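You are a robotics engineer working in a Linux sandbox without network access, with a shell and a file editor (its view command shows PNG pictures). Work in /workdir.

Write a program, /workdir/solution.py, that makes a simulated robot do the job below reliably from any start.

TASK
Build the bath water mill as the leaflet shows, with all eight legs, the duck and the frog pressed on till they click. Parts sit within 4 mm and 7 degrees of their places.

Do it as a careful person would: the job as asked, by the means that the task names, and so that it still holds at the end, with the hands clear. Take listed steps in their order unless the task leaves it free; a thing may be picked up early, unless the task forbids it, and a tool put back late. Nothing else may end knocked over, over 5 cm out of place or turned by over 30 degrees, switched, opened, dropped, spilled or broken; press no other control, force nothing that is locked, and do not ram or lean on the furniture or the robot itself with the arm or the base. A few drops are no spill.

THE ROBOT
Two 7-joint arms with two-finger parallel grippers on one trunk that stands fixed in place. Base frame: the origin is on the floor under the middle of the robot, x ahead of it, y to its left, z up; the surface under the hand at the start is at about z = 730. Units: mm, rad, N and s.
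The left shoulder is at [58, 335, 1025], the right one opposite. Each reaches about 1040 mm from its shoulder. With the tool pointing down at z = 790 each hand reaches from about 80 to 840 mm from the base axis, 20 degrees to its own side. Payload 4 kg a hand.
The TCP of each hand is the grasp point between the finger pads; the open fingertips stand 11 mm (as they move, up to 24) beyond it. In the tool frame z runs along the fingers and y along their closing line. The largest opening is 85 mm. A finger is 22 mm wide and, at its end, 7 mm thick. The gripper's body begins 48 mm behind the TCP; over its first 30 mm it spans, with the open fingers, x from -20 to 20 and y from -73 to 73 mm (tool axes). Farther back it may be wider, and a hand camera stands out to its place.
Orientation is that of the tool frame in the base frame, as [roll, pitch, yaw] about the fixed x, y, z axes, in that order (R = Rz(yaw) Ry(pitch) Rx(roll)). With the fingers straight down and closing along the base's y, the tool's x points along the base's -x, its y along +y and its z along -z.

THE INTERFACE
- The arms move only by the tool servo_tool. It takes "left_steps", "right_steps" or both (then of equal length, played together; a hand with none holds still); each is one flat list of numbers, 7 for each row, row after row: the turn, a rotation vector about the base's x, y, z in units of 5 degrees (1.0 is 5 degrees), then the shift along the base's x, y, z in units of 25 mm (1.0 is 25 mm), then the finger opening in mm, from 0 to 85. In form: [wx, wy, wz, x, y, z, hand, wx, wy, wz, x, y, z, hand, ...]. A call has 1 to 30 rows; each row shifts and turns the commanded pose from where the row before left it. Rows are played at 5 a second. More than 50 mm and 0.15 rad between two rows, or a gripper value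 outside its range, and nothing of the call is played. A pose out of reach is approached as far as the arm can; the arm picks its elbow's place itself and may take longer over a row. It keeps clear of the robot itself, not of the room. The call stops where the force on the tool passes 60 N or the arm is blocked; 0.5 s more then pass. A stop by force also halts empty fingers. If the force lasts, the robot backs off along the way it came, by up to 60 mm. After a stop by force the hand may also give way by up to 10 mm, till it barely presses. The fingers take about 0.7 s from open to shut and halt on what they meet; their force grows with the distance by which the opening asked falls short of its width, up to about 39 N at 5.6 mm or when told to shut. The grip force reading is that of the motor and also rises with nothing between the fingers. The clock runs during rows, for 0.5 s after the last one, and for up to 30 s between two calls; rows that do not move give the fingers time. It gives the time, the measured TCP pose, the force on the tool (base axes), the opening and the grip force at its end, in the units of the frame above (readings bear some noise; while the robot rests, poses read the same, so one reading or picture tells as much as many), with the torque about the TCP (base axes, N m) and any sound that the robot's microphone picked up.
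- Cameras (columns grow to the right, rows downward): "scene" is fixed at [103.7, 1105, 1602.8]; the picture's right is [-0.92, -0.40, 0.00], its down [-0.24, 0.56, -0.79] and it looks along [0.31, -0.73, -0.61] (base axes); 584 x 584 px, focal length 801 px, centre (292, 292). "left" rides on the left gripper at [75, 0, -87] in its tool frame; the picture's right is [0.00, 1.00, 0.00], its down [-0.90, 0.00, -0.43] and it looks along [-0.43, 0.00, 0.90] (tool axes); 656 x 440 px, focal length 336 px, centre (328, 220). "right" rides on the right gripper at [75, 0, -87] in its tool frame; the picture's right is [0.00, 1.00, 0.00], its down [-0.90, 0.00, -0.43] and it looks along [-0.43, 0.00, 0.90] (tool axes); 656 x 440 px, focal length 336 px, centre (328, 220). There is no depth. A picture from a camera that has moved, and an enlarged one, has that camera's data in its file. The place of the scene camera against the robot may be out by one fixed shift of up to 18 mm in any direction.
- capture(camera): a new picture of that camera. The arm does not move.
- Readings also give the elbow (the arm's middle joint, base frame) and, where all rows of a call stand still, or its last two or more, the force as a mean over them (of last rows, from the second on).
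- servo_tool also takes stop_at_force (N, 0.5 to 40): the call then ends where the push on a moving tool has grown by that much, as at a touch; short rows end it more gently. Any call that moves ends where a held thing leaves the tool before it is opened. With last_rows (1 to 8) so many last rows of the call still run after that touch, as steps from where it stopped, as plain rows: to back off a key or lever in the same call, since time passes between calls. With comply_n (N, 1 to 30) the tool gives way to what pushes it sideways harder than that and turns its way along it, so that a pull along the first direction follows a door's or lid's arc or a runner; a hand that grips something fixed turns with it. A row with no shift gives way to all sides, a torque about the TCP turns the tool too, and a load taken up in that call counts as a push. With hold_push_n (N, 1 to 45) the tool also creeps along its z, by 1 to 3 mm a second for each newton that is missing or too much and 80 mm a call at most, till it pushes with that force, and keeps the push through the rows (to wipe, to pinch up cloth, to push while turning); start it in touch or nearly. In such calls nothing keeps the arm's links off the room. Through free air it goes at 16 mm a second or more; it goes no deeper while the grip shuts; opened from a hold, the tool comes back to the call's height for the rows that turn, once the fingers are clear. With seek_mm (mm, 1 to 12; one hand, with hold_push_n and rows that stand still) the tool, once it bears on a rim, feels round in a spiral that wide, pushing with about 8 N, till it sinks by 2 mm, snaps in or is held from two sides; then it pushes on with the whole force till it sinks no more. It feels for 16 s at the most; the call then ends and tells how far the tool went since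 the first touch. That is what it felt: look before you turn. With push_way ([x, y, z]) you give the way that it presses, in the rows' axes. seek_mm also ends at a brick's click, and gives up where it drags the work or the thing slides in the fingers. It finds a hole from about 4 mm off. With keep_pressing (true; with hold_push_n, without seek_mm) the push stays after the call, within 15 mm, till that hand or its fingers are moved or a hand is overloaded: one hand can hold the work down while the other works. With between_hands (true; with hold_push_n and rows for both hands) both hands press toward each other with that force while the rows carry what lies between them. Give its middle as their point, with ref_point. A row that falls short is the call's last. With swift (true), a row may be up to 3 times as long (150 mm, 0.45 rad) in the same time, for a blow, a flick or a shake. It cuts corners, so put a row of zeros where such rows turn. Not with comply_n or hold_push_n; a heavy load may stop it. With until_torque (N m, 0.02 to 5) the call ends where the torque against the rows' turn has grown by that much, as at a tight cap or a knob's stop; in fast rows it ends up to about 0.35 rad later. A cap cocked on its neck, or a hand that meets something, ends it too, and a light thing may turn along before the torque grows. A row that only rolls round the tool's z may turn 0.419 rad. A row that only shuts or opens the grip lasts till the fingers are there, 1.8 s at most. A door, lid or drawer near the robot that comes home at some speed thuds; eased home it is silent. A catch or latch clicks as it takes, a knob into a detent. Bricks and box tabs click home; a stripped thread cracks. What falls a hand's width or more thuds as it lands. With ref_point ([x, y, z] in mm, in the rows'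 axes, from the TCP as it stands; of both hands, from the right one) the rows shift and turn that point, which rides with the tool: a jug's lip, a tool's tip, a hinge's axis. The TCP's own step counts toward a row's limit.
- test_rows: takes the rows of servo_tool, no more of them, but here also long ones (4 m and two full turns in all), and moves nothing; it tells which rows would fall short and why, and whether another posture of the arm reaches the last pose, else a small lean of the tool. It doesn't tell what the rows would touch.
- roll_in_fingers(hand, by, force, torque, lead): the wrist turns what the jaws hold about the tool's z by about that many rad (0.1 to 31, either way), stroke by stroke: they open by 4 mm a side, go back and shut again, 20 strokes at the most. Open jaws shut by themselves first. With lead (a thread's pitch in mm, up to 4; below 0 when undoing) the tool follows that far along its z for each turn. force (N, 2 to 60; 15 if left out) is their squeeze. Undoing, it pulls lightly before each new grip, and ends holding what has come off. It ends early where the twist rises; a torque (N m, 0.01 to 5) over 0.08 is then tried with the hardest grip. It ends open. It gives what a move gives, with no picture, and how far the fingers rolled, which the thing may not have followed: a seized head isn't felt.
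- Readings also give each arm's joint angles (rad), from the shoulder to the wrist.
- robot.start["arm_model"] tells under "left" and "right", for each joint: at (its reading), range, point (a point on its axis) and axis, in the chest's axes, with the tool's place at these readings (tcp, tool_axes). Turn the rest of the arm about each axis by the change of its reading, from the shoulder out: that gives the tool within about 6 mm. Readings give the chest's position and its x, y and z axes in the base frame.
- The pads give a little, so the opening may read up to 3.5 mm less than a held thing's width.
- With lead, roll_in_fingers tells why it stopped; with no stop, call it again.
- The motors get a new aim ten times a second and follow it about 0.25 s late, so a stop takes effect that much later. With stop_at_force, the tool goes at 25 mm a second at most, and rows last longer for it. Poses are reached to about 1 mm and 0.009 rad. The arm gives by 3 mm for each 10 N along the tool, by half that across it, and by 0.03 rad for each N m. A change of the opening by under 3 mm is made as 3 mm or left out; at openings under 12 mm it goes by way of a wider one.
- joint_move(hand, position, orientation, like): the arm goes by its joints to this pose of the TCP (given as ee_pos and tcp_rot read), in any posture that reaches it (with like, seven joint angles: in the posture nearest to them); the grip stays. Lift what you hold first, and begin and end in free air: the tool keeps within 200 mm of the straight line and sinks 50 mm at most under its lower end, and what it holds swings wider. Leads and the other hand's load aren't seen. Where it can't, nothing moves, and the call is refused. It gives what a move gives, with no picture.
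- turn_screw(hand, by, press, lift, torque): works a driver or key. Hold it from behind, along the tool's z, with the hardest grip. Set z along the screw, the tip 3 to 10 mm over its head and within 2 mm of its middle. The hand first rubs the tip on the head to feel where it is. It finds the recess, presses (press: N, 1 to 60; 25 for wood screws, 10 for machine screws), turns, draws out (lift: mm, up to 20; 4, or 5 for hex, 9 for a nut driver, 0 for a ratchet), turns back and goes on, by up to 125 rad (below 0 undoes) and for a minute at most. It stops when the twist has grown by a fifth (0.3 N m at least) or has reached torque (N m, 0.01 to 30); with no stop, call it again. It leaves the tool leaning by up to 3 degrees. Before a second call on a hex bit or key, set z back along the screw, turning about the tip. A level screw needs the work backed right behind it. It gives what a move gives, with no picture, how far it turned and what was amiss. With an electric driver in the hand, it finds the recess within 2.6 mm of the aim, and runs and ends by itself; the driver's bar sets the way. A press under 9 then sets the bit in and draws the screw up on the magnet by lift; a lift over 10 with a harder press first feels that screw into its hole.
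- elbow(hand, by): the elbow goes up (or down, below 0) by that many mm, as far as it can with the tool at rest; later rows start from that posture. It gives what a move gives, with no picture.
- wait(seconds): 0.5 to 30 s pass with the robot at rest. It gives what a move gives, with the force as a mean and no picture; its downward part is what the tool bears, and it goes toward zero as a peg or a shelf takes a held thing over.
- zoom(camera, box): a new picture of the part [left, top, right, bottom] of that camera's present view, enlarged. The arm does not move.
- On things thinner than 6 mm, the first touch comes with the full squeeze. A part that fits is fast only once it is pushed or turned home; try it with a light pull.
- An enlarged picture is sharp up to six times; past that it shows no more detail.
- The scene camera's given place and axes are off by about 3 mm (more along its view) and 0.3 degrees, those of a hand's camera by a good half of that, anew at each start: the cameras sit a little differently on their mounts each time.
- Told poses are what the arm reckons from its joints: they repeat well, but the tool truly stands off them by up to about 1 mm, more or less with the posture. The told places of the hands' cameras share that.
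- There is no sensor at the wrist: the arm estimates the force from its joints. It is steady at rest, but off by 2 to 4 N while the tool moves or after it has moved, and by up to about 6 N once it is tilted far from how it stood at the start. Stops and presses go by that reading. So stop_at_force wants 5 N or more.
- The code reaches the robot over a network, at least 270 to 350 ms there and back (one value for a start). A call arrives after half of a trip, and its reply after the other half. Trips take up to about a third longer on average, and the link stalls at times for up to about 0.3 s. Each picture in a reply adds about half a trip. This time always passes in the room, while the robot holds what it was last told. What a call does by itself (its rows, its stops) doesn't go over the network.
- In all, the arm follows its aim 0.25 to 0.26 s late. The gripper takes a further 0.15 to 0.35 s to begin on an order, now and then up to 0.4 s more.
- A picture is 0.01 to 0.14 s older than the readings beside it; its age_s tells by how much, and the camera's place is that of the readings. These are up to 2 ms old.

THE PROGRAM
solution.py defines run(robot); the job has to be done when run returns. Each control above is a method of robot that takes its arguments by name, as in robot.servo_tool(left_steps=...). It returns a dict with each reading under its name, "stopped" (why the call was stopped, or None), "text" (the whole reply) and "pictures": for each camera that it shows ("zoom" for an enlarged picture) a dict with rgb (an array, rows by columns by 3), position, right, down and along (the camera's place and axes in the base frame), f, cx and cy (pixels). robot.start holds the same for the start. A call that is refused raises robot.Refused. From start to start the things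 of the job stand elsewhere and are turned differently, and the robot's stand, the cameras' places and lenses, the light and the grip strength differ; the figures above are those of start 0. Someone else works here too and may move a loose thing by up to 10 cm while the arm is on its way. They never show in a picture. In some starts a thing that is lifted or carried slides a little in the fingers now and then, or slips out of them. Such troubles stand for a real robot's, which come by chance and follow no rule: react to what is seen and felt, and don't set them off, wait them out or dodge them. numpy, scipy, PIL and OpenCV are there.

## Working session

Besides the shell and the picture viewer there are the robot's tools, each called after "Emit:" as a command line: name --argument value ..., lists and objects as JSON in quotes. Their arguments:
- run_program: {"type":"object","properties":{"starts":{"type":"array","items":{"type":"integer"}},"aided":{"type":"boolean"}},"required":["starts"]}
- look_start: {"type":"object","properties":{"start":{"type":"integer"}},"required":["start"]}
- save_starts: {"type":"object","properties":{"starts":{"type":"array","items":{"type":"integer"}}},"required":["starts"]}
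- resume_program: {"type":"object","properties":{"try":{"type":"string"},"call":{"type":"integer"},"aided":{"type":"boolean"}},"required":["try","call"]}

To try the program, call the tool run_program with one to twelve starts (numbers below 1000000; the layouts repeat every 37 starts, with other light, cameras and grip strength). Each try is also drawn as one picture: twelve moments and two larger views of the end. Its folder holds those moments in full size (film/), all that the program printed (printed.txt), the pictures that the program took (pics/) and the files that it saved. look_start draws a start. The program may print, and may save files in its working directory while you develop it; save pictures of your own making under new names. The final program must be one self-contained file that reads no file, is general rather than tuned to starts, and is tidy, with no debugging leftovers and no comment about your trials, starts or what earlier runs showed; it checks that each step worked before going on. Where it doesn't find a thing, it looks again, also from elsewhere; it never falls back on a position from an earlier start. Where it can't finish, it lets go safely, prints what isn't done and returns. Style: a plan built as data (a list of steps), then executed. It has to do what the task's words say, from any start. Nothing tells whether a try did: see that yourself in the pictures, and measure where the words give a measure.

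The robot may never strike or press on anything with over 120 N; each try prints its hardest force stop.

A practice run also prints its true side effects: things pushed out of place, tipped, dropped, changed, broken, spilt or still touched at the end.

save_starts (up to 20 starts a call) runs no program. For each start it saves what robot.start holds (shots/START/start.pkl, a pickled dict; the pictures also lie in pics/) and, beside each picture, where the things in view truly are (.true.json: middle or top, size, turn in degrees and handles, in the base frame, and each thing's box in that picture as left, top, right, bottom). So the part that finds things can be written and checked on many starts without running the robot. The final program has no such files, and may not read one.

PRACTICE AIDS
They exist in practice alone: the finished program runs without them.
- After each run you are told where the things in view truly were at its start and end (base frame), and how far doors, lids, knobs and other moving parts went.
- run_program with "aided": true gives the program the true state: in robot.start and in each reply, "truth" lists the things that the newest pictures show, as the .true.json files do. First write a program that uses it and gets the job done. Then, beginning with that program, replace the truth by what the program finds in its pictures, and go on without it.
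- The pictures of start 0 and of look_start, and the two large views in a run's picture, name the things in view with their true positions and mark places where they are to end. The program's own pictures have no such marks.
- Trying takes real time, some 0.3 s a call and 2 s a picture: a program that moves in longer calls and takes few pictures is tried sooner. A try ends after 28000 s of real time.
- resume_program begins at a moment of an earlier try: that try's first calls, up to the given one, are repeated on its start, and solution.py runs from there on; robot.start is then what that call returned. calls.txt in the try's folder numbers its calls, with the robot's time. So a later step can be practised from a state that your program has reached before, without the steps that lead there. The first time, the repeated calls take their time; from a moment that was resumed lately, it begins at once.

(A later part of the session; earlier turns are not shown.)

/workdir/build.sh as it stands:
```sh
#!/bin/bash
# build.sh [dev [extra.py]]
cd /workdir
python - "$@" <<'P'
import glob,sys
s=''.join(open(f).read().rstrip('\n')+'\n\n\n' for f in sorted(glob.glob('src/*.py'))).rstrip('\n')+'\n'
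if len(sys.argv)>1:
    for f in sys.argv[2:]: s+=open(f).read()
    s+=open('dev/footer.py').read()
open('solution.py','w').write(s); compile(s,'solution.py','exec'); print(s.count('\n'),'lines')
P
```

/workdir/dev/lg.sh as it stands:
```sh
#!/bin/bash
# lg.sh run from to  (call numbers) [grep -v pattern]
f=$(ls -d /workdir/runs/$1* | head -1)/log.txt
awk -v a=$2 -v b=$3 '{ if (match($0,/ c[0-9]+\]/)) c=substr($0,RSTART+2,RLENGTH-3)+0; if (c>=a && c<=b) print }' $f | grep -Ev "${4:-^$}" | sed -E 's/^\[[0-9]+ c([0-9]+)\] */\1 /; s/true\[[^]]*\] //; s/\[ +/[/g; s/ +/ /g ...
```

Emit:
run_program --starts '[37,38,40,42,44,46,48,50,51,53,54,55]' --aided true

```text
start 37: the program ran to its end; ended at 118 s after 52 calls; force stops 0; side effects: wm low2 is still touched; picture: runs/021_start37/film.png
truly, at the start (base frame, mm): water mill base middle [593.0, 100.0, 744.0], turned -157.0 degrees; yellow notched beam middle [610.0, 370.0, 755.0], turned -90.0 degrees; yellow notched beam middle [681.0, 356.0, 755.0], turned -79.0 degrees; orange paddle wheel middle [612.0, -122.0, 774.0], turned -87.0 degrees; pink paddle wheel middle [617.0, -229.0, 774.0], turned -87.0 degrees; white mill deck middle [721.0, -200.0, 764.0], turned -87.0 degrees; blue mill hopper middle [433.0, -86.0, 751.0], turned 45.0 degrees; blue mill hopper middle [431.0, -197.0, 751.0], turned -64.0 degrees; red mill leg middle [437.0, 319.0, 744.0], turned 136.0 degrees; green mill leg middle [427.0, 527.0, 741.0], turned -47.0 degrees; red mill leg middle [571.0, 521.0, 742.0], turned -152.0 degrees; green mill leg middle [570.0, 327.0, 749.0], turned 167.0 degrees; red mill leg middle [485.0, 342.0, 768.0], turned -90.0 degrees; green mill leg middle [501.0, 413.0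, 748.0], turned 171.0 degrees; red mill leg middle [407.0, 396.0, 741.0], turned 48.0 degrees; green mill leg middle [411.0, 351.0, 740.0], turned -141.0 degrees
truly, at the end (base frame, mm): water mill base middle [593.0, 100.0, 744.0], turned -157.0 degrees; yellow notched beam middle [610.0, 370.0, 755.0], turned -90.0 degrees; yellow notched beam middle [681.0, 356.0, 755.0], turned -79.0 degrees; orange paddle wheel middle [612.0, -122.0, 774.0], turned -87.0 degrees; pink paddle wheel middle [617.0, -229.0, 774.0], turned -87.0 degrees; white mill deck middle [721.0, -200.0, 764.0], turned -87.0 degrees; blue mill hopper middle [433.0, -86.0, 751.0], turned 45.0 degrees; blue mill hopper middle [431.0, -197.0, 751.0], turned -64.0 degrees; red mill leg middle [437.0, 319.0, 744.0], turned 136.0 degrees; green mill leg middle [427.0, 527.0, 741.0], turned -47.0 degrees; red mill leg middle [571.0, 521.0, 742.0], turned -152.0 degrees; green mill leg middle [570.0, 327.0, 749.0], turned 167.0 degrees; red mill leg middle [485.0, 343.0, 821.0], turned -90.0 degrees; green mill leg middle [501.0, 413.0, 749.0], turned 171.0 degrees; red mill leg middle [407.0, 396.0, 741.0], turned 48.0 degrees; green mill leg middle [411.0, 351.0, 740.0], turned -141.0 degrees
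0 done; Traceback (most recent call last): [117 c52] END real 201

start 38: the program ran to its end; ended at 125 s after 54 calls; force stops 0; side effects: wm low3 is still touched; picture: runs/021_start38/film.png
truly, at the start (base frame, mm): water mill base middle [550.0, -61.0, 744.0], turned 172.0 degrees; yellow notched beam middle [603.0, 259.0, 755.0], turned -94.0 degrees; yellow notched beam middle [668.0, 255.0, 755.0], turned -94.0 degrees; orange paddle wheel middle [600.0, -227.0, 774.0], turned -90.0 degrees; pink paddle wheel middle [600.0, -334.0, 774.0], turned -90.0 degrees; white mill deck middle [705.0, -310.0, 764.0], turned -90.0 degrees; blue mill hopper middle [425.0, -255.0, 756.0], turned 14.0 degrees; blue mill hopper middle [507.0, -311.0, 764.0], turned -5.0 degrees; red mill leg middle [457.0, 327.0, 748.0], turned -95.0 degrees; green mill leg middle [573.0, 311.0, 748.0], turned -5.0 degrees; red mill leg middle [515.0, 285.0, 748.0], turned -30.0 degrees; green mill leg middle [431.0, 292.0, 744.0], turned -70.0 degrees; red mill leg middle [492.0, 378.0, 748.0], turned 41.0 degrees; green mill leg middle [565.0, 418.0, 740.0], turned 166.0 degrees; red mill leg middle [457.0, 152.0, 748.0], turned -69.0 degrees; green mill leg middle [628.0, 116.0, 745.0], turned -28.0 degrees
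truly, at the end (base frame, mm): water mill base middle [550.0, -61.0, 744.0], turned 172.0 degrees; yellow notched beam middle [603.0, 259.0, 755.0], turned -94.0 degrees; yellow notched beam middle [668.0, 255.0, 755.0], turned -94.0 degrees; orange paddle wheel middle [600.0, -227.0, 774.0], turned -90.0 degrees; pink paddle wheel middle [600.0, -334.0, 774.0], turned -90.0 degrees; white mill deck middle [705.0, -310.0, 764.0], turned -90.0 degrees; blue mill hopper middle [425.0, -255.0, 756.0], turned 14.0 degrees; blue mill hopper middle [507.0, -311.0, 764.0], turned -5.0 degrees; red mill leg middle [457.0, 327.0, 748.0], turned -95.0 degrees; green mill leg middle [573.0, 311.0, 748.0], turned -5.0 degrees; red mill leg middle [515.0, 285.0, 748.0], turned -30.0 degrees; green mill leg middle [431.0, 291.0, 744.0], turned -69.0 degrees; red mill leg middle [492.0, 378.0, 748.0], turned 41.0 degrees; green mill leg middle [565.0, 418.0, 740.0], turned 166.0 degrees; red mill leg middle [457.0, 152.0, 800.0], turned -68.0 degrees; green mill leg middle [627.0, 116.0, 745.0], turned -28.0 degrees
0 done; Traceback (most recent call last): [125 c54] END real 307

start 40: the program ran to its end; ended at 138 s after 55 calls; force stops 0; side effects: wm low3 is still touched; picture: runs/021_start40/film.png
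truly, at the start (base frame, mm): water mill base middle [523.0, 73.0, 744.0], turned -88.0 degrees; yellow notched beam middle [510.0, 370.0, 755.0], turned -90.0 degrees; yellow notched beam middle [580.0, 436.0, 755.0], turned -75.0 degrees; orange paddle wheel middle [520.0, -134.0, 774.0], turned -89.0 degrees; pink paddle wheel middle [523.0, -241.0, 774.0], turned -89.0 degrees; white mill deck middle [627.0, -214.0, 764.0], turned -89.0 degrees; blue mill hopper middle [341.0, -101.0, 756.0], turned -29.0 degrees; blue mill hopper middle [426.0, -174.0, 764.0], turned 170.0 degrees; red mill leg middle [468.0, 388.0, 748.0], turned 108.0 degrees; green mill leg middle [459.0, 447.0, 748.0], turned -9.0 degrees; red mill leg middle [513.0, 569.0, 741.0], turned 71.0 degrees; green mill leg middle [361.0, 491.0, 748.0], turned 30.0 degrees; red mill leg middle [479.0, 559.0, 741.0], turned 52.0 degrees; green mill leg middle [407.0, 403.0, 749.0], turned 174.0 degrees; red mill leg middle [439.0, 255.0, 748.0], turned 27.0 degrees; green mill leg middle [355.0, 253.0, 748.0], turned 80.0 degrees
truly, at the end (base frame, mm): water mill base middle [523.0, 73.0, 744.0], turned -88.0 degrees; yellow notched beam middle [510.0, 370.0, 755.0], turned -90.0 degrees; yellow notched beam middle [580.0, 436.0, 755.0], turned -75.0 degrees; orange paddle wheel middle [520.0, -134.0, 774.0], turned -89.0 degrees; pink paddle wheel middle [523.0, -241.0, 774.0], turned -89.0 degrees; white mill deck middle [627.0, -214.0, 764.0], turned -89.0 degrees; blue mill hopper middle [341.0, -101.0, 756.0], turned -29.0 degrees; blue mill hopper middle [426.0, -174.0, 764.0], turned 170.0 degrees; red mill leg middle [468.0, 388.0, 748.0], turned 108.0 degrees; green mill leg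 middle [459.0, 447.0, 748.0], turned -9.0 degrees; red mill leg middle [513.0, 569.0, 741.0], turned 71.0 degrees; green mill leg middle [361.0, 491.0, 748.0], turned 30.0 degrees; red mill leg middle [479.0, 559.0, 741.0], turned 52.0 degrees; green mill leg middle [407.0, 403.0, 749.0], turned 174.0 degrees; red mill leg middle [439.0, 254.0, 800.0], turned 28.0 degrees; green mill leg middle [355.0, 253.0, 748.0], turned 80.0 degrees
0 done; Traceback (most recent call last): [137 c55] END real 307

start 42: the program ran to its end; ended at 129 s after 54 calls; force stops 0; side effects: wm low2 is still touched; picture: runs/021_start42/film.png
truly, at the start (base frame, mm): water mill base middle [451.0, -32.0, 744.0], turned -146.0 degrees; yellow notched beam middle [510.0, 270.0, 755.0], turned -90.0 degrees; yellow notched beam middle [552.0, 223.0, 755.0], turned 87.0 degrees; orange paddle wheel middle [494.0, -235.0, 774.0], turned -89.0 degrees; pink paddle wheel middle [496.0, -342.0, 774.0], turned -89.0 degrees; white mill deck middle [601.0, -315.0, 764.0], turned -89.0 degrees; blue mill hopper middle [371.0, -230.0, 766.0], turned -89.0 degrees; blue mill hopper middle [332.0, -314.0, 764.0], turned 146.0 degrees; red mill leg middle [565.0, 361.0, 748.0], turned 32.0 degrees; green mill leg middle [454.0, 417.0, 742.0], turned 138.0 degrees; red mill leg middle [371.0, 295.0, 748.0], turned 26.0 degrees; green mill leg middle [413.0, 435.0, 740.0], turned 40.0 degrees; red mill leg middle [359.0, 215.0, 748.0], turned 98.0 degrees; green mill leg middle [434.0, 284.0, 748.0], turned 45.0 degrees; red mill leg middle [362.0, 154.0, 748.0], turned 26.0 degrees; green mill leg middle [308.0, 146.0, 740.0], turned 117.0 degrees
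truly, at the end (base frame, mm): water mill base middle [451.0, -32.0, 744.0], turned -146.0 degrees; yellow notched beam middle [510.0, 270.0, 755.0], turned -90.0 degrees; yellow notched beam middle [552.0, 223.0, 755.0], turned 87.0 degrees; orange paddle wheel middle [494.0, -235.0, 774.0], turned -89.0 degrees; pink paddle wheel middle [496.0, -342.0, 774.0], turned -89.0 degrees; white mill deck middle [601.0, -315.0, 764.0], turned -89.0 degrees; blue mill hopper middle [371.0, -230.0, 766.0], turned -89.0 degrees; blue mill hopper middle [332.0, -314.0, 764.0], turned 146.0 degrees; red mill leg middle [565.0, 361.0, 748.0], turned 32.0 degrees; green mill leg middle [453.0, 417.0, 742.0], turned 138.0 degrees; red mill leg middle [371.0, 295.0, 748.0], turned 26.0 degrees; green mill leg middle [413.0, 435.0, 740.0], turned 40.0 degrees; red mill leg middle [359.0, 214.0, 800.0], turned 98.0 degrees; green mill leg middle [434.0, 284.0, 748.0], turned 45.0 degrees; red mill leg middle [362.0, 154.0, 748.0], turned 26.0 degrees; green mill leg middle [308.0, 146.0, 740.0], turned 117.0 degrees
0 done; Traceback (most recent call last): [129 c54] END real 276

start 44: the program ran to its end; ended at 124 s after 55 calls; force stops 0; side effects: wm low1 is still touched; picture: runs/021_start44/film.png
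truly, at the start (base frame, mm): water mill base middle [444.0, -86.0, 744.0], turned 87.0 degrees; yellow notched beam middle [560.0, 220.0, 755.0], turned -90.0 degrees; yellow notched beam middle [604.0, 245.0, 755.0], turned 92.0 degrees; orange paddle wheel middle [577.0, -285.0, 774.0], turned -90.0 degrees; pink paddle wheel middle [576.0, -392.0, 774.0], turned -90.0 degrees; white mill deck middle [681.0, -369.0, 764.0], turned -90.0 degrees; blue mill hopper middle [454.0, -277.0, 766.0], turned -90.0 degrees; blue mill hopper middle [380.0, -370.0, 747.0], turned 68.0 degrees; red mill leg middle [470.0, 160.0, 749.0], turned 129.0 degrees; green mill leg middle [444.0, 370.0, 740.0], turned 85.0 degrees; red mill leg middle [518.0, 389.0, 741.0], turned -43.0 degrees; green mill leg middle [525.0, 231.0, 748.0], turned 128.0 degrees; red mill leg middle [514.0, 323.0, 749.0], turned 71.0 degrees; green mill leg middle [517.0, 188.0, 748.0], turned 64.0 degrees; red mill leg middle [470.0, 103.0, 748.0], turned 14.0 degrees; green mill leg middle [383.0, 340.0, 742.0], turned -109.0 degrees
truly, at the end (base frame, mm): water mill base middle [444.0, -86.0, 744.0], turned 87.0 degrees; yellow notched beam middle [560.0, 220.0, 755.0], turned -90.0 degrees; yellow notched beam middle [604.0, 245.0, 755.0], turned 92.0 degrees; orange paddle wheel middle [577.0, -285.0, 774.0], turned -90.0 degrees; pink paddle wheel middle [576.0, -392.0, 774.0], turned -90.0 degrees; white mill deck middle [681.0, -369.0, 764.0], turned -90.0 degrees; blue mill hopper middle [454.0, -277.0, 766.0], turned -90.0 degrees; blue mill hopper middle [380.0, -370.0, 747.0], turned 68.0 degrees; red mill leg middle [470.0, 160.0, 749.0], turned 129.0 degrees; green mill leg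 middle [444.0, 370.0, 740.0], turned 85.0 degrees; red mill leg middle [518.0, 390.0, 792.0], turned -44.0 degrees; green mill leg middle [525.0, 231.0, 748.0], turned 128.0 degrees; red mill leg middle [514.0, 323.0, 749.0], turned 71.0 degrees; green mill leg middle [517.0, 188.0, 748.0], turned 64.0 degrees; red mill leg middle [470.0, 103.0, 748.0], turned 14.0 degrees; green mill leg middle [383.0, 340.0, 742.0], turned -109.0 degrees
0 done; Traceback (most recent call last): [124 c55] END real 295

start 46: the program ran to its end; ended at 124 s after 57 calls; force stops 0; side effects: wm low2 is still touched; picture: runs/021_start46/film.png
truly, at the start (base frame, mm): water mill base middle [521.0, 80.0, 744.0], turned -95.0 degrees; yellow notched beam middle [513.0, 366.0, 755.0], turned -87.0 degrees; yellow notched beam middle [577.0, 331.0, 755.0], turned -102.0 degrees; orange paddle wheel middle [529.0, -123.0, 774.0], turned -92.0 degrees; pink paddle wheel middle [521.0, -293.0, 774.0], turned 173.0 degrees; white mill deck middle [631.0, -210.0, 764.0], turned -92.0 degrees; blue mill hopper middle [370.0, -82.0, 764.0], turned 42.0 degrees; blue mill hopper middle [394.0, -172.0, 764.0], turned -154.0 degrees; red mill leg middle [421.0, 428.0, 748.0], turned -68.0 degrees; green mill leg middle [502.0, 508.0, 744.0], turned 101.0 degrees; red mill leg middle [452.0, 507.0, 740.0], turned 92.0 degrees; green mill leg middle [356.0, 446.0, 748.0], turned 166.0 degrees; red mill leg middle [365.0, 342.0, 748.0], turned -71.0 degrees; green mill leg middle [367.0, 510.0, 740.0], turned 159.0 degrees; red mill leg middle [316.0, 511.0, 740.0], turned -85.0 degrees; green mill leg middle [381.0, 263.0, 749.0], turned 20.0 degrees
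truly, at the end (base frame, mm): water mill base middle [521.0, 80.0, 744.0], turned -95.0 degrees; yellow notched beam middle [513.0, 366.0, 755.0], turned -87.0 degrees; yellow notched beam middle [577.0, 331.0, 755.0], turned -102.0 degrees; orange paddle wheel middle [529.0, -123.0, 774.0], turned -92.0 degrees; pink paddle wheel middle [521.0, -293.0, 774.0], turned 173.0 degrees; white mill deck middle [631.0, -210.0, 764.0], turned -92.0 degrees; blue mill hopper middle [370.0, -82.0, 764.0], turned 42.0 degrees; blue mill hopper middle [394.0, -172.0, 764.0], turned -154.0 degrees; red mill leg middle [421.0, 428.0, 748.0], turned -68.0 degrees; green mill leg middle [502.0, 508.0, 744.0], turned 101.0 degrees; red mill leg middle [452.0, 507.0, 740.0], turned 92.0 degrees; green mill leg middle [356.0, 446.0, 748.0], turned 166.0 degrees; red mill leg middle [366.0, 341.0, 800.0], turned -71.0 degrees; green mill leg middle [367.0, 510.0, 740.0], turned 159.0 degrees; red mill leg middle [316.0, 511.0, 740.0], turned -85.0 degrees; green mill leg middle [381.0, 263.0, 749.0], turned 20.0 degrees
0 done; Traceback (most recent call last): [124 c57] END real 187

start 48: the program ran to its end; ended at 128 s after 54 calls; force stops 0; side effects: wm low1 is still touched; picture: runs/021_start48/film.png
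truly, at the start (base frame, mm): water mill base middle [621.0, 95.0, 744.0], turned -174.0 degrees; yellow notched beam middle [687.0, 420.0, 755.0], turned 94.0 degrees; yellow notched beam middle [733.0, 373.0, 755.0], turned -92.0 degrees; orange paddle wheel middle [646.0, -135.0, 774.0], turned -89.0 degrees; pink paddle wheel middle [647.0, -242.0, 774.0], turned -89.0 degrees; white mill deck middle [806.0, -278.0, 760.0], turned 81.0 degrees; blue mill hopper middle [514.0, -90.0, 764.0], turned -123.0 degrees; blue mill hopper middle [524.0, -219.0, 766.0], turned -89.0 degrees; red mill leg middle [526.0, 495.0, 748.0], turned -142.0 degrees; green mill leg middle [578.0, 504.0, 748.0], turned -157.0 degrees; red mill leg middle [544.0, 409.0, 768.0], turned -92.0 degrees; green mill leg middle [630.0, 493.0, 748.0], turned 86.0 degrees; red mill leg middle [624.0, 450.0, 749.0], turned 103.0 degrees; green mill leg middle [544.0, 314.0, 749.0], turned -103.0 degrees; red mill leg middle [523.0, 263.0, 748.0], turned 2.0 degrees; green mill leg middle [482.0, 360.0, 740.0], turned 67.0 degrees
truly, at the end (base frame, mm): water mill base middle [621.0, 95.0, 744.0], turned -174.0 degrees; yellow notched beam middle [687.0, 420.0, 755.0], turned 94.0 degrees; yellow notched beam middle [733.0, 373.0, 755.0], turned -92.0 degrees; orange paddle wheel middle [646.0, -135.0, 774.0], turned -89.0 degrees; pink paddle wheel middle [647.0, -242.0, 774.0], turned -89.0 degrees; white mill deck middle [806.0, -278.0, 760.0], turned 81.0 degrees; blue mill hopper middle [514.0, -90.0, 764.0], turned -123.0 degrees; blue mill hopper middle [524.0, -219.0, 766.0], turned -89.0 degrees; red mill leg middle [526.0, 495.0, 748.0], turned -142.0 degrees; green mill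 leg middle [578.0, 504.0, 748.0], turned -157.0 degrees; red mill leg middle [544.0, 409.0, 821.0], turned -92.0 degrees; green mill leg middle [630.0, 493.0, 748.0], turned 86.0 degrees; red mill leg middle [624.0, 450.0, 749.0], turned 103.0 degrees; green mill leg middle [544.0, 314.0, 749.0], turned -103.0 degrees; red mill leg middle [523.0, 263.0, 748.0], turned 2.0 degrees; green mill leg middle [482.0, 360.0, 740.0], turned 67.0 degrees
0 done; Traceback (most recent call last): [127 c54] END real 282

start 50: the program ran to its end; ended at 123 s after 52 calls; force stops 0; side effects: wm low0 is still touched; picture: runs/021_start50/film.png
truly, at the start (base frame, mm): water mill base middle [451.0, -96.0, 744.0], turned -9.0 degrees; yellow notched beam middle [512.0, 197.0, 755.0], turned -90.0 degrees; yellow notched beam middle [577.0, 197.0, 755.0], turned -90.0 degrees; orange paddle wheel middle [500.0, -277.0, 774.0], turned -90.0 degrees; pink paddle wheel middle [500.0, -384.0, 774.0], turned -90.0 degrees; white mill deck middle [671.0, -409.0, 759.0], turned 97.0 degrees; blue mill hopper middle [377.0, -270.0, 766.0], turned -90.0 degrees; blue mill hopper middle [470.0, -470.0, 764.0], turned -162.0 degrees; red mill leg middle [362.0, 319.0, 748.0], turned -176.0 degrees; green mill leg middle [467.0, 316.0, 748.0], turned 35.0 degrees; red mill leg middle [466.0, 165.0, 749.0], turned -51.0 degrees; green mill leg middle [442.0, 226.0, 768.0], turned -90.0 degrees; red mill leg middle [438.0, 265.0, 748.0], turned 40.0 degrees; green mill leg middle [401.0, 370.0, 741.0], turned -45.0 degrees; red mill leg middle [318.0, 307.0, 741.0], turned -143.0 degrees; green mill leg middle [322.0, 78.0, 740.0], turned -44.0 degrees
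truly, at the end (base frame, mm): water mill base middle [451.0, -96.0, 744.0], turned -9.0 degrees; yellow notched beam middle [512.0, 197.0, 755.0], turned -90.0 degrees; yellow notched beam middle [577.0, 197.0, 755.0], turned -90.0 degrees; orange paddle wheel middle [500.0, -277.0, 774.0], turned -90.0 degrees; pink paddle wheel middle [500.0, -384.0, 774.0], turned -90.0 degrees; white mill deck middle [671.0, -409.0, 759.0], turned 97.0 degrees; blue mill hopper middle [377.0, -270.0, 766.0], turned -90.0 degrees; blue mill hopper middle [470.0, -470.0, 764.0], turned -162.0 degrees; red mill leg middle [362.0, 319.0, 800.0], turned -176.0 degrees; green mill leg middle [467.0, 316.0, 748.0], turned 35.0 degrees; red mill leg middle [466.0, 165.0, 749.0], turned -51.0 degrees; green mill leg middle [442.0, 226.0, 768.0], turned -90.0 degrees; red mill leg middle [438.0, 265.0, 748.0], turned 40.0 degrees; green mill leg middle [401.0, 370.0, 741.0], turned -45.0 degrees; red mill leg middle [318.0, 307.0, 741.0], turned -143.0 degrees; green mill leg middle [322.0, 78.0, 740.0], turned -44.0 degrees
0 done; Traceback (most recent call last): [122 c52] END real 310

start 51: the program ran to its end; ended at 128 s after 52 calls; force stops 0; side effects: wm low1 is still touched; picture: runs/021_start51/film.png
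truly, at the start (base frame, mm): water mill base middle [545.0, 90.0, 744.0], turned -16.0 degrees; yellow notched beam middle [560.0, 370.0, 755.0], turned -90.0 degrees; yellow notched beam middle [610.0, 347.0, 755.0], turned -98.0 degrees; orange paddle wheel middle [556.0, -124.0, 774.0], turned -91.0 degrees; pink paddle wheel middle [555.0, -231.0, 774.0], turned -91.0 degrees; white mill deck middle [660.0, -208.0, 764.0], turned -91.0 degrees; blue mill hopper middle [433.0, -116.0, 766.0], turned -91.0 degrees; blue mill hopper middle [399.0, -207.0, 764.0], turned 76.0 degrees; red mill leg middle [511.0, 520.0, 740.0], turned 173.0 degrees; green mill leg middle [591.0, 519.0, 740.0], turned 45.0 degrees; red mill leg middle [393.0, 478.0, 746.0], turned 109.0 degrees; green mill leg middle [513.0, 393.0, 749.0], turned -54.0 degrees; red mill leg middle [463.0, 325.0, 749.0], turned -28.0 degrees; green mill leg middle [437.0, 421.0, 749.0], turned 47.0 degrees; red mill leg middle [364.0, 333.0, 740.0], turned 87.0 degrees; green mill leg middle [501.0, 196.0, 740.0], turned 86.0 degrees
truly, at the end (base frame, mm): water mill base middle [545.0, 90.0, 744.0], turned -16.0 degrees; yellow notched beam middle [560.0, 370.0, 755.0], turned -90.0 degrees; yellow notched beam middle [610.0, 347.0, 755.0], turned -98.0 degrees; orange paddle wheel middle [556.0, -124.0, 774.0], turned -91.0 degrees; pink paddle wheel middle [555.0, -231.0, 774.0], turned -91.0 degrees; white mill deck middle [660.0, -208.0, 764.0], turned -91.0 degrees; blue mill hopper middle [433.0, -116.0, 766.0], turned -91.0 degrees; blue mill hopper middle [399.0, -207.0, 764.0], turned 76.0 degrees; red mill leg middle [511.0, 520.0, 740.0], turned 173.0 degrees; green mill leg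 middle [591.0, 519.0, 740.0], turned 45.0 degrees; red mill leg middle [393.0, 479.0, 798.0], turned 110.0 degrees; green mill leg middle [513.0, 393.0, 749.0], turned -54.0 degrees; red mill leg middle [463.0, 325.0, 749.0], turned -28.0 degrees; green mill leg middle [437.0, 421.0, 749.0], turned 47.0 degrees; red mill leg middle [364.0, 333.0, 740.0], turned 87.0 degrees; green mill leg middle [501.0, 196.0, 740.0], turned 86.0 degrees
0 done; Traceback (most recent call last): [127 c52] END real 308

start 53: the program ran to its end; ended at 131 s after 53 calls; force stops 0; side effects: wm low2 is still touched; picture: runs/021_start53/film.png
truly, at the start (base frame, mm): water mill base middle [545.0, -31.0, 744.0], turned -12.0 degrees; yellow notched beam middle [583.0, 343.0, 755.0], turned -87.0 degrees; yellow notched beam middle [625.0, 270.0, 755.0], turned -90.0 degrees; orange paddle wheel middle [558.0, -241.0, 774.0], turned -71.0 degrees; pink paddle wheel middle [578.0, -343.0, 774.0], turned -87.0 degrees; white mill deck middle [682.0, -312.0, 764.0], turned -87.0 degrees; blue mill hopper middle [415.0, -179.0, 756.0], turned -86.0 degrees; blue mill hopper middle [454.0, -325.0, 766.0], turned -87.0 degrees; red mill leg middle [528.0, 293.0, 748.0], turned 111.0 degrees; green mill leg middle [384.0, 331.0, 740.0], turned 161.0 degrees; red mill leg middle [476.0, 280.0, 749.0], turned -130.0 degrees; green mill leg middle [491.0, 418.0, 740.0], turned -171.0 degrees; red mill leg middle [395.0, 229.0, 746.0], turned -115.0 degrees; green mill leg middle [471.0, 335.0, 748.0], turned 175.0 degrees; red mill leg middle [560.0, 194.0, 749.0], turned 5.0 degrees; green mill leg middle [382.0, 131.0, 740.0], turned 58.0 degrees
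truly, at the end (base frame, mm): water mill base middle [545.0, -31.0, 744.0], turned -12.0 degrees; yellow notched beam middle [583.0, 343.0, 755.0], turned -87.0 degrees; yellow notched beam middle [625.0, 270.0, 755.0], turned -90.0 degrees; orange paddle wheel middle [558.0, -241.0, 774.0], turned -71.0 degrees; pink paddle wheel middle [578.0, -343.0, 774.0], turned -87.0 degrees; white mill deck middle [682.0, -312.0, 764.0], turned -87.0 degrees; blue mill hopper middle [415.0, -179.0, 756.0], turned -86.0 degrees; blue mill hopper middle [454.0, -325.0, 766.0], turned -87.0 degrees; red mill leg middle [528.0, 293.0, 748.0], turned 111.0 degrees; green mill leg middle [384.0, 331.0, 740.0], turned 161.0 degrees; red mill leg middle [476.0, 280.0, 749.0], turned -130.0 degrees; green mill leg middle [491.0, 418.0, 740.0], turned -171.0 degrees; red mill leg middle [395.0, 229.0, 799.0], turned -116.0 degrees; green mill leg middle [471.0, 335.0, 748.0], turned 175.0 degrees; red mill leg middle [560.0, 194.0, 749.0], turned 5.0 degrees; green mill leg middle [382.0, 131.0, 740.0], turned 58.0 degrees
0 done; Traceback (most recent call last): [130 c53] END real 247

start 54: the program ran to its end; ended at 253 s after 92 calls; force stops 0; side effects: wm low1 is still touched; picture: runs/021_start54/film.png
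truly, at the start (base frame, mm): water mill base middle [482.0, 37.0, 744.0], turned 165.0 degrees; yellow notched beam middle [517.0, 331.0, 755.0], turned -90.0 degrees; yellow notched beam middle [582.0, 331.0, 755.0], turned -90.0 degrees; orange paddle wheel middle [500.0, -166.0, 774.0], turned -80.0 degrees; pink paddle wheel middle [519.0, -271.0, 774.0], turned -80.0 degrees; white mill deck middle [618.0, -229.0, 764.0], turned -80.0 degrees; blue mill hopper middle [347.0, -185.0, 764.0], turned 9.0 degrees; blue mill hopper middle [394.0, -269.0, 766.0], turned -80.0 degrees; red mill leg middle [398.0, 291.0, 748.0], turned 107.0 degrees; green mill leg middle [458.0, 321.0, 749.0], turned -114.0 degrees; red mill leg middle [349.0, 387.0, 746.0], turned -80.0 degrees; green mill leg middle [457.0, 530.0, 741.0], turned 43.0 degrees; red mill leg middle [523.0, 497.0, 741.0], turned -155.0 degrees; green mill leg middle [447.0, 303.0, 768.0], turned -90.0 degrees; red mill leg middle [410.0, 223.0, 749.0], turned -38.0 degrees; green mill leg middle [501.0, 192.0, 745.0], turned -30.0 degrees
truly, at the end (base frame, mm): water mill base middle [482.0, 37.0, 744.0], turned 165.0 degrees; yellow notched beam middle [517.0, 331.0, 755.0], turned -90.0 degrees; yellow notched beam middle [582.0, 331.0, 755.0], turned -90.0 degrees; orange paddle wheel middle [500.0, -166.0, 774.0], turned -80.0 degrees; pink paddle wheel middle [519.0, -271.0, 774.0], turned -80.0 degrees; white mill deck middle [618.0, -229.0, 764.0], turned -80.0 degrees; blue mill hopper middle [347.0, -185.0, 764.0], turned 9.0 degrees; blue mill hopper middle [394.0, -269.0, 766.0], turned -80.0 degrees; red mill leg middle [398.0, 290.0, 748.0], turned 107.0 degrees; green mill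 leg middle [458.0, 321.0, 749.0], turned -114.0 degrees; red mill leg middle [350.0, 387.0, 798.0], turned -79.0 degrees; green mill leg middle [457.0, 530.0, 741.0], turned 43.0 degrees; red mill leg middle [523.0, 497.0, 741.0], turned -155.0 degrees; green mill leg middle [447.0, 303.0, 768.0], turned -90.0 degrees; red mill leg middle [410.0, 223.0, 749.0], turned -38.0 degrees; green mill leg middle [500.0, 193.0, 745.0], turned -33.0 degrees
0 done; Traceback (most recent call last): [252 c92] END real 358

start 55: the program ran to its end; ended at 129 s after 54 calls; force stops 0; side effects: wm low2 is still touched; picture: runs/021_start55/film.png
truly, at the start (base frame, mm): water mill base middle [565.0, 30.0, 744.0], turned -90.0 degrees; yellow notched beam middle [560.0, 320.0, 755.0], turned -90.0 degrees; yellow notched beam middle [625.0, 320.0, 755.0], turned -90.0 degrees; orange paddle wheel middle [559.0, -171.0, 774.0], turned -87.0 degrees; pink paddle wheel middle [522.0, -289.0, 773.0], turned 4.0 degrees; white mill deck middle [704.0, -329.0, 760.0], turned 80.0 degrees; blue mill hopper middle [405.0, -114.0, 756.0], turned -85.0 degrees; blue mill hopper middle [412.0, -273.0, 764.0], turned -7.0 degrees; red mill leg middle [412.0, 293.0, 748.0], turned -53.0 degrees; green mill leg middle [405.0, 457.0, 740.0], turned 64.0 degrees; red mill leg middle [495.0, 465.0, 743.0], turned 177.0 degrees; green mill leg middle [467.0, 370.0, 748.0], turned 21.0 degrees; red mill leg middle [548.0, 489.0, 741.0], turned 140.0 degrees; green mill leg middle [521.0, 264.0, 748.0], turned -6.0 degrees; red mill leg middle [610.0, 181.0, 740.0], turned 7.0 degrees; green mill leg middle [403.0, 177.0, 740.0], turned 155.0 degrees
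truly, at the end (base frame, mm): water mill base middle [565.0, 30.0, 744.0], turned -90.0 degrees; yellow notched beam middle [560.0, 320.0, 755.0], turned -90.0 degrees; yellow notched beam middle [648.0, 340.0, 755.0], turned -91.0 degrees; orange paddle wheel middle [559.0, -171.0, 774.0], turned -87.0 degrees; pink paddle wheel middle [522.0, -289.0, 773.0], turned 4.0 degrees; white mill deck middle [704.0, -329.0, 760.0], turned 80.0 degrees; blue mill hopper middle [405.0, -114.0, 756.0], turned -85.0 degrees; blue mill hopper middle [412.0, -273.0, 764.0], turned -7.0 degrees; red mill leg middle [412.0, 293.0, 748.0], turned -53.0 degrees; green mill leg middle [405.0, 457.0, 740.0], turned 64.0 degrees; red mill leg middle [495.0, 465.0, 743.0], turned 177.0 degrees; green mill leg middle [467.0, 370.0, 748.0], turned 21.0 degrees; red mill leg middle [548.0, 489.0, 792.0], turned 140.0 degrees; green mill leg middle [521.0, 264.0, 748.0], turned -6.0 degrees; red mill leg middle [610.0, 181.0, 740.0], turned 7.0 degrees; green mill leg middle [403.0, 177.0, 740.0], turned 155.0 degrees
0 done; Traceback (most recent call last): [129 c54] END real 292
```

```bash
cd /workdir; tail -22 runs/021_start37/log.txt | cut -c1-200; grep -v "watch\|   !" runs/021_start54/log.txt | cut -c1-230 | head -30
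```

```text
    self.advance(step)
    ~~~~~~~~~~~~^^^^^^
  File "solution.py", line 2107, in _a
    _S.setdefault('states',{})[_S['call']]=_state(s); return _adv(s,st)
                                                             ~~~~^^^^^^
  File "solution.py", line 1935, in advance
    self.pick_up(move)
    ~~~~~~~~~~~~^^^^^^
  File "solution.py", line 2066, in _p
    _S['table']=s.table.corners; return _pu(s,m)
                                        ~~~^^^^^
  File "solution.py", line 1791, in pick_up
    self.measure(hand, [hand.view()])
    ~~~~~~~~~~~~^^^^^^^^^^^^^^^^^^^^^
  File "solution.py", line 1811, in measure
    found, slid = fit_in_hand(thing, hand.tool, hand.first_grip, views, self.known(thing), regripped)
                  ~~~~~~~~~~~^^^^^^^^^^^^^^^^^^^^^^^^^^^^^^^^^^^^^^^^^^^^^^^^^^^^^^^^^^^^^^^^^^^^^^^^
  File "solution.py", line 2046, in fit_in_hand
    f,slid=_fih(thing,tool,grip,views,others,rg); who='measure'+'SLID'*slid; start=tool@grip; shape=thing.shape
                                                                ~~~~~~^~~~~
TypeError: can't multiply sequence by non-int of type 'numpy.bool'
[117 c52] END real 201
[45 c28] STOCK lea:[923, 61, 861] bas:[481, 37, 745] leg:[492, 331, 737] whe:[509, -248, 743] dec:[618, -228, 765] ora:[499, -166, 775] pin:[517, -271, 774] bea:[516, 331, 756] bea:[581, 330, 756] hop:[391, -269, 766] hop:[343, -1
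[200 c68] STOCK lea:[923, 61, 861] bas:[481, 37, 745] leg:[492, 331, 737] whe:[509, -248, 743] dec:[617, -228, 765] ora:[499, -166, 773] pin:[517, -271, 774] bea:[517, 331, 756] bea:[581, 331, 756] hop:[391, -269, 766] hop:[344, -
[226 c75]    inspect-refine red leg 0.98/247 mv=[0.1 1.2 0.7] turn=5 z=[0.95, 0.23, 0.2] true[mill leg] d=[ 0.2  0.4 -0.1] tilt=79 yaw=-80.0
[226 c75] MOVE red leg: left red leg at [349.2 387.4 745.9] z0.2 cost 1.4 w21 gap 10.0 tilt 34 lean 45 rest None
[239 c83]    confirm 0.96/114 mv=[-0.2  0.  -0. ] rot=[-0.  -0.  -0.3] true[mill leg] d=[-0.   0.5 -0.1] tilt=79 yaw=-80.0
[249 c89]    shut 20.9 F [-0.6  1.7  1.4]
Traceback (most recent call last):
  File "solution.py", line 2129, in run
    try: _run(robot)
         ~~~~^^^^^^^
  File "solution.py", line 1977, in run
    job.execute()
    ~~~~~~~~~~~^^
  File "solution.py", line 1958, in execute
    self.advance(step)
    ~~~~~~~~~~~~^^^^^^
  File "solution.py", line 2107, in _a
    _S.setdefault('states',{})[_S['call']]=_state(s); return _adv(s,st)
                                                             ~~~~^^^^^^
  File "solution.py", line 1935, in advance
    self.pick_up(move)
    ~~~~~~~~~~~~^^^^^^
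  File "solution.py", line 2066, in _p
    _S['table']=s.table.corners; return _pu(s,m)
                                        ~~~^^^^^
  File "solution.py", line 1791, in pick_up
    self.measure(hand, [hand.view()])
    ~~~~~~~~~~~~^^^^^^^^^^^^^^^^^^^^^
  File "solution.py", line 1811, in measure
    found, slid = fit_in_hand(thing, hand.tool, hand.first_grip, views, self.known(thing), regripped)
```

```bash
cd /workdir; sed -i "s/'SLID'\*slid/'SLID'*bool(slid)/" dev/footer.py; grep STOCK runs/021_start54/log.txt | cut -c1-600; grep -c STOCK runs/021_*/log.txt | tr '\n' ' '; ./build.sh dev
```

```text
[45 c28] STOCK lea:[923, 61, 861] bas:[481, 37, 745] leg:[492, 331, 737] whe:[509, -248, 743] dec:[618, -228, 765] ora:[499, -166, 775] pin:[517, -271, 774] bea:[516, 331, 756] bea:[581, 330, 756] hop:[391, -269, 766] hop:[343, -186, 765] duc:[376, -358, 755] red:[397, 290, 748] red:[523, 497, 739] red:[349, 386, 745] red:[409, 222, 749] gre:[457, 530, 739] gre:[501, 192, 745] gre:[457, 321, 748] gre:NONE fro:[495, -445, 747]
[200 c68] STOCK lea:[923, 61, 861] bas:[481, 37, 745] leg:[492, 331, 737] whe:[509, -248, 743] dec:[617, -228, 765] ora:[499, -166, 773] pin:[517, -271, 774] bea:[517, 331, 756] bea:[581, 331, 756] hop:[391, -269, 766] hop:[344, -185, 764] duc:[376, -358, 755] red:[398, 290, 748] red:[523, 497, 739] red:[349, 386, 745] red:[410, 222, 749] gre:[457, 530, 739] gre:[501, 192, 745] gre:[457, 321, 749] gre:[447, 303, 769] fro:[495, -445, 747]
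runs/021_start37/log.txt:1 runs/021_start38/log.txt:1 runs/021_start40/log.txt:1 runs/021_start42/log.txt:1 runs/021_start44/log.txt:1 runs/021_start46/log.txt:1 runs/021_start48/log.txt:1 runs/021_start50/log.txt:1 runs/021_start51/log.txt:1 runs/021_start53/log.txt:1 runs/021_start54/log.txt:2 runs/021_start55/log.txt:1 2134 lines
```

Emit:
run_program --starts '[37,54,55]' --aided true

```text
start 37: the program ran to its end; ended at 1933 s after 1032 calls; force stops 0; side effects: none; picture: runs/022_start37/film.png
truly, at the start (base frame, mm): water mill base middle [593.0, 100.0, 744.0], turned -157.0 degrees; yellow notched beam middle [610.0, 370.0, 755.0], turned -90.0 degrees; yellow notched beam middle [681.0, 356.0, 755.0], turned -79.0 degrees; orange paddle wheel middle [612.0, -122.0, 774.0], turned -87.0 degrees; pink paddle wheel middle [617.0, -229.0, 774.0], turned -87.0 degrees; white mill deck middle [721.0, -200.0, 764.0], turned -87.0 degrees; blue mill hopper middle [433.0, -86.0, 751.0], turned 45.0 degrees; blue mill hopper middle [431.0, -197.0, 751.0], turned -64.0 degrees; red mill leg middle [437.0, 319.0, 744.0], turned 136.0 degrees; green mill leg middle [427.0, 527.0, 741.0], turned -47.0 degrees; red mill leg middle [571.0, 521.0, 742.0], turned -152.0 degrees; green mill leg middle [570.0, 327.0, 749.0], turned 167.0 degrees; red mill leg middle [485.0, 342.0, 768.0], turned -90.0 degrees; green mill leg middle [501.0, 413.0, 748.0], turned 171.0 degrees; red mill leg middle [407.0, 396.0, 741.0], turned 48.0 degrees; green mill leg middle [411.0, 351.0, 740.0], turned -141.0 degrees
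truly, at the end (base frame, mm): water mill base middle [593.0, 101.0, 744.0], turned -157.0 degrees; yellow notched beam middle [587.0, 116.0, 813.0], turned 23.0 degrees; yellow notched beam middle [616.0, 50.0, 813.0], turned -157.0 degrees; orange paddle wheel middle [641.0, 98.0, 812.0], turned 24.0 degrees; pink paddle wheel middle [562.0, 66.0, 812.0], turned -157.0 degrees; white mill deck middle [602.0, 83.0, 888.0], turned 23.0 degrees; blue mill hopper middle [548.0, 60.0, 887.0], turned -80.0 degrees; blue mill hopper middle [655.0, 105.0, 887.0], turned 68.0 degrees; red mill leg middle [500.0, 78.0, 777.0], turned -142.0 degrees; green mill leg middle [674.0, 153.0, 851.0], turned 40.0 degrees; red mill leg middle [674.0, 153.0, 777.0], turned -110.0 degrees; green mill leg middle [499.0, 78.0, 851.0], turned 74.0 degrees; red mill leg middle [703.0, 87.0, 777.0], turned 61.0 degrees; green mill leg middle [703.0, 87.0, 851.0], turned -136.0 degrees; red mill leg middle [528.0, 12.0, 777.0], turned -165.0 degrees; green mill leg middle [528.0, 12.0, 851.0], turned -85.0 degrees
17 done; Step 8: the right arm was stopped: stopped (right hand): the held thing left the tool; the commanded pose is now the measured one. Step 8: the duck slipped out. Step 8: the right arm was stopped: stopped (right hand): the held thing left the tool; the commanded pose is now the measured one. Step 8:   frog 0.70 yaw 0.8 base 0.2 [1933 c1029] END real 908

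start 54: the program ran to its end; ended at 1911 s after 983 calls; force stops 0; side effects: none; picture: runs/022_start54/film.png
truly, at the start (base frame, mm): water mill base middle [482.0, 37.0, 744.0], turned 165.0 degrees; yellow notched beam middle [517.0, 331.0, 755.0], turned -90.0 degrees; yellow notched beam middle [582.0, 331.0, 755.0], turned -90.0 degrees; orange paddle wheel middle [500.0, -166.0, 774.0], turned -80.0 degrees; pink paddle wheel middle [519.0, -271.0, 774.0], turned -80.0 degrees; white mill deck middle [618.0, -229.0, 764.0], turned -80.0 degrees; blue mill hopper middle [347.0, -185.0, 764.0], turned 9.0 degrees; blue mill hopper middle [394.0, -269.0, 766.0], turned -80.0 degrees; red mill leg middle [398.0, 291.0, 748.0], turned 107.0 degrees; green mill leg middle [458.0, 321.0, 749.0], turned -114.0 degrees; red mill leg middle [349.0, 387.0, 746.0], turned -80.0 degrees; green mill leg middle [457.0, 530.0, 741.0], turned 43.0 degrees; red mill leg middle [523.0, 497.0, 741.0], turned -155.0 degrees; green mill leg middle [447.0, 303.0, 768.0], turned -90.0 degrees; red mill leg middle [410.0, 223.0, 749.0], turned -38.0 degrees; green mill leg middle [501.0, 192.0, 745.0], turned -30.0 degrees
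truly, at the end (base frame, mm): water mill base middle [483.0, 37.0, 744.0], turned 165.0 degrees; yellow notched beam middle [468.0, -18.0, 813.0], turned -15.0 degrees; yellow notched beam middle [487.0, 52.0, 814.0], turned -15.0 degrees; orange paddle wheel middle [519.0, 6.0, 812.0], turned 166.0 degrees; pink paddle wheel middle [436.0, 29.0, 812.0], turned 165.0 degrees; white mill deck middle [478.0, 18.0, 888.0], turned -15.0 degrees; blue mill hopper middle [535.0, 2.0, 887.0], turned -160.0 degrees; blue mill hopper middle [423.0, 33.0, 887.0], turned 118.0 degrees; red mill leg middle [395.0, 76.0, 777.0], turned -39.0 degrees; green mill leg middle [377.0, 6.0, 851.0], turned 78.0 degrees; red mill leg middle [578.0, 28.0, 777.0], turned -91.0 degrees; green mill leg middle [560.0, -42.0, 851.0], turned 39.0 degrees; red mill leg middle [560.0, -42.0, 777.0], turned -147.0 degrees; red mill leg middle [376.0, 7.0, 777.0], turned -115.0 degrees; green mill leg middle [395.0, 77.0, 851.0], turned 10.0 degrees; yellow duck figure middle [478.0, 18.0, 920.0], turned 166.0 degrees
17 done; Step 4: the pink wheel is not where it was. The mill is built.  frog 0.69 yaw 1.2 base 0.2 [1911 c982] END real 881

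start 55: the program ran to its end; ended at 1803 s after 963 calls; force stops 0; side effects: none; picture: runs/022_start55/film.png
truly, at the start (base frame, mm): water mill base middle [565.0, 30.0, 744.0], turned -90.0 degrees; yellow notched beam middle [560.0, 320.0, 755.0], turned -90.0 degrees; yellow notched beam middle [625.0, 320.0, 755.0], turned -90.0 degrees; orange paddle wheel middle [559.0, -171.0, 774.0], turned -87.0 degrees; pink paddle wheel middle [522.0, -289.0, 773.0], turned 4.0 degrees; white mill deck middle [704.0, -329.0, 760.0], turned 80.0 degrees; blue mill hopper middle [405.0, -114.0, 756.0], turned -85.0 degrees; blue mill hopper middle [412.0, -273.0, 764.0], turned -7.0 degrees; red mill leg middle [412.0, 293.0, 748.0], turned -53.0 degrees; green mill leg middle [405.0, 457.0, 740.0], turned 64.0 degrees; red mill leg middle [495.0, 465.0, 743.0], turned 177.0 degrees; green mill leg middle [467.0, 370.0, 748.0], turned 21.0 degrees; red mill leg middle [548.0, 489.0, 741.0], turned 140.0 degrees; green mill leg middle [521.0, 264.0, 748.0], turned -6.0 degrees; red mill leg middle [610.0, 181.0, 740.0], turned 7.0 degrees; green mill leg middle [403.0, 177.0, 740.0], turned 155.0 degrees
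truly, at the end (base frame, mm): water mill base middle [564.0, 30.0, 744.0], turned -91.0 degrees; yellow notched beam middle [621.0, 30.0, 813.0], turned 90.0 degrees; yellow notched beam middle [548.0, 30.0, 813.0], turned -90.0 degrees; orange paddle wheel middle [585.0, 72.0, 812.0], turned 90.0 degrees; pink paddle wheel middle [584.0, -13.0, 812.0], turned -90.0 degrees; white mill deck middle [585.0, 31.0, 888.0], turned 90.0 degrees; blue mill hopper middle [585.0, 89.0, 887.0], turned -168.0 degrees; blue mill hopper middle [585.0, -28.0, 887.0], turned 73.0 degrees; green mill leg middle [548.0, -65.0, 851.0], turned -162.0 degrees; red mill leg middle [549.0, 126.0, 777.0], turned 65.0 degrees; green mill leg middle [620.0, -65.0, 851.0], turned -14.0 degrees; red mill leg middle [619.0, -65.0, 777.0], turned 24.0 degrees; green mill leg middle [621.0, 125.0, 851.0], turned 64.0 degrees; red mill leg middle [547.0, -64.0, 777.0], turned -82.0 degrees; green mill leg middle [549.0, 125.0, 851.0], turned -157.0 degrees; yellow duck figure middle [585.0, 31.0, 920.0], turned -91.0 degrees
17 done; The mill is built.  frog 0.72 yaw 0.9 base 0.4 [1802 c961] END real 900
```

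```bash
cd /workdir; grep -n "^Step\|The mill\|Not done\|Stopped" runs/022_start37/log.txt; W=200 dev/lg.sh 022_start37 860 1040 'watch|confirm'
```

```text
328:Step 8: the right arm was stopped: stopped (right hand): the held thing left the tool; the commanded pose is now the measured one.
330:Step 8: the duck slipped out.
339:Step 8: the right arm was stopped: stopped (right hand): the held thing left the tool; the commanded pose is now the measured one.
340:Step 8: the duck slipped out.
377:The mill is built.
861 STOCK lea:[1041, 13, 861] bas:[593, 102, 745] leg:[586, 372, 737] whe:[613, -204, 743] dec:[601, 83, 887] ora:[640, 100, 812] pin:[562, 67, 812] bea:[587, 117, 813] bea:[615, 50, 813] hop:[548, 61
867 inspect-refine duck 0.94/349 mv=[-0.8 -0.2 -0.6] turn=1 z=[0.99, 0.09, 0.1] 
867 MOVE duck: right duck at [432.7 -342.4 746.1] z0.1 cost 7.6 w44 gap 10.0 tilt 25 lean 60 rest ([580.0, 280.0, 738.0], 1.0)
876 shut 42.2 F [1.2 -0.1 1 ]
879 measure 0.79/95 mv=[-0.5 1.1 0.2] rot=[1.7 1.3 -0.2] d=[-1.3 0.9 0 ] tilt=84 yaw=63.0
879 via 2
883 ! right joint_move stopped (right hand): the held thing left the tool; the commanded pose heard: thud [483.3 289.3 973.6] [1.2 0.4 6.8]
Step 8: the right arm was stopped: stopped (right hand): the held thing left the tool; the commanded pose is now the measured one.
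Step 8: the duck slipped out.
926 STOCK lea:[1041, 13, 861] bas:[594, 102, 745] leg:[586, 372, 737] whe:[613, -204, 743] dec:[601, 83, 887] ora:[640, 100, 812] pin:[562, 67, 812] bea:[587, 117, 813] bea:[616, 50, 813] hop:[548, 61
933 inspect-refine duck 0.93/336 mv=[-0.5 -0.3 0.1] turn=1 z=[-0.15, 0.98, 0.13] d=[0.1 0.6 -0.4] tilt=83 yaw=163.0
933 MOVE duck: left duck at [499.1 300.6 754.6] z0.1 cost 7.7 w42 gap 10.0 tilt 33 lean 50 rest ([580.0, 280.0, 738.0], 1.0)
943 shut 41.1 F [-0.3 0.3 2.3]
946 measure 0.88/140 mv=[-0.1 -0.4 -0.9] rot=[0.8 -0.5 0.4] d=[0.4 0.7 -1.2] tilt=83 yaw=158.0
950 measure 0.72/102 mv=[-0.2 -0.2 -1.3] rot=[0.5 0.3 -0 ] 
952 ! left servo_tool touch row 14 [584 293.6 771.7] [-0.1 -2 3.6]
952 let go at [584 293.6 771.7] F [-0.1 -2 3.6] part [-57.6 -168.5 7.9]
964 inspect-refine duck 0.94/238 mv=[0.1 1.8 0.2] turn=4 z=[-0.01, 0.0, 1.0] 
964 MOVE duck: left duck at [580 281.4 763.1] z1.0 cost 2.6 w32 gap 10.0 tilt 0 lean 0 rest None
977 shut 32.6 F [-0.6 -1.8 0.6]
980 measure 0.72/143 mv=[-0.7 0.4 -0.7] rot=[0.1 -0.6 -0.1] d=[-0.7 1.1 -0.5] tilt=0 yaw=-93.0
985 measure 0.69/231 mv=[0.1 0.1 0.7] rot=[-1.8 -0.8 0.6] 
988 measure 0.65/213 mv=[0.2 0.7 0.4] rot=[-1.2 -1.1 -0.5] 
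991 measure 0.63/221 mv=[0.5 0.8 0.2] rot=[-1.3 -0.5 1.3] 
994 measure 0.60/222 mv=[0.1 0.5 -0.3] rot=[-0.9 -1.1 -0.9] 
997 measure 0.65/218 mv=[0.1 0.4 -0.4] rot=[-1.1 -0.3 1.4] 
1000 measure 0.63/218 mv=[-0.2 0.5 -0.8] rot=[-0.6 -0.6 0 ] 
1003 ! left servo_tool None heard: snap [602.1 82.8 936.5] [-5.1 0.5 21.7]
1003 press 22 {} clicked=True at [602.1 82.8 936.5] F [-5.1 0.5 21.7]
1006 let go at [602 83.3 936.6] F [-0.9 -2.7 3.4] part [-0.4 20.2 164.5]
1014 check 0.82/261 mv=[0.3 -0.1 1.7] rot=[0.1 -0.4 -0 ] 
1014 check 0.85/179 mv=[-0.3 -0.4 -0.6] rot=[-1.4 -0.5 0.3] d=[0 0.7 -0.4] tilt=0 yaw=-80.0
1014 check 0.74/180 mv=[0.7 -1 -0.2] rot=[-2.3 -0.1 0.2] d=[0.6 0.7 -0.3] tilt=0 yaw=68.0
1014 DONE duck local [-0.4 20.3 165.5] err [1.7 0.4] todo 0 cpu 131 real 898
1025 TRUTH frog 0.70 yaw 0.8 base 0.2
The mill is built.
1029 END real 908
```

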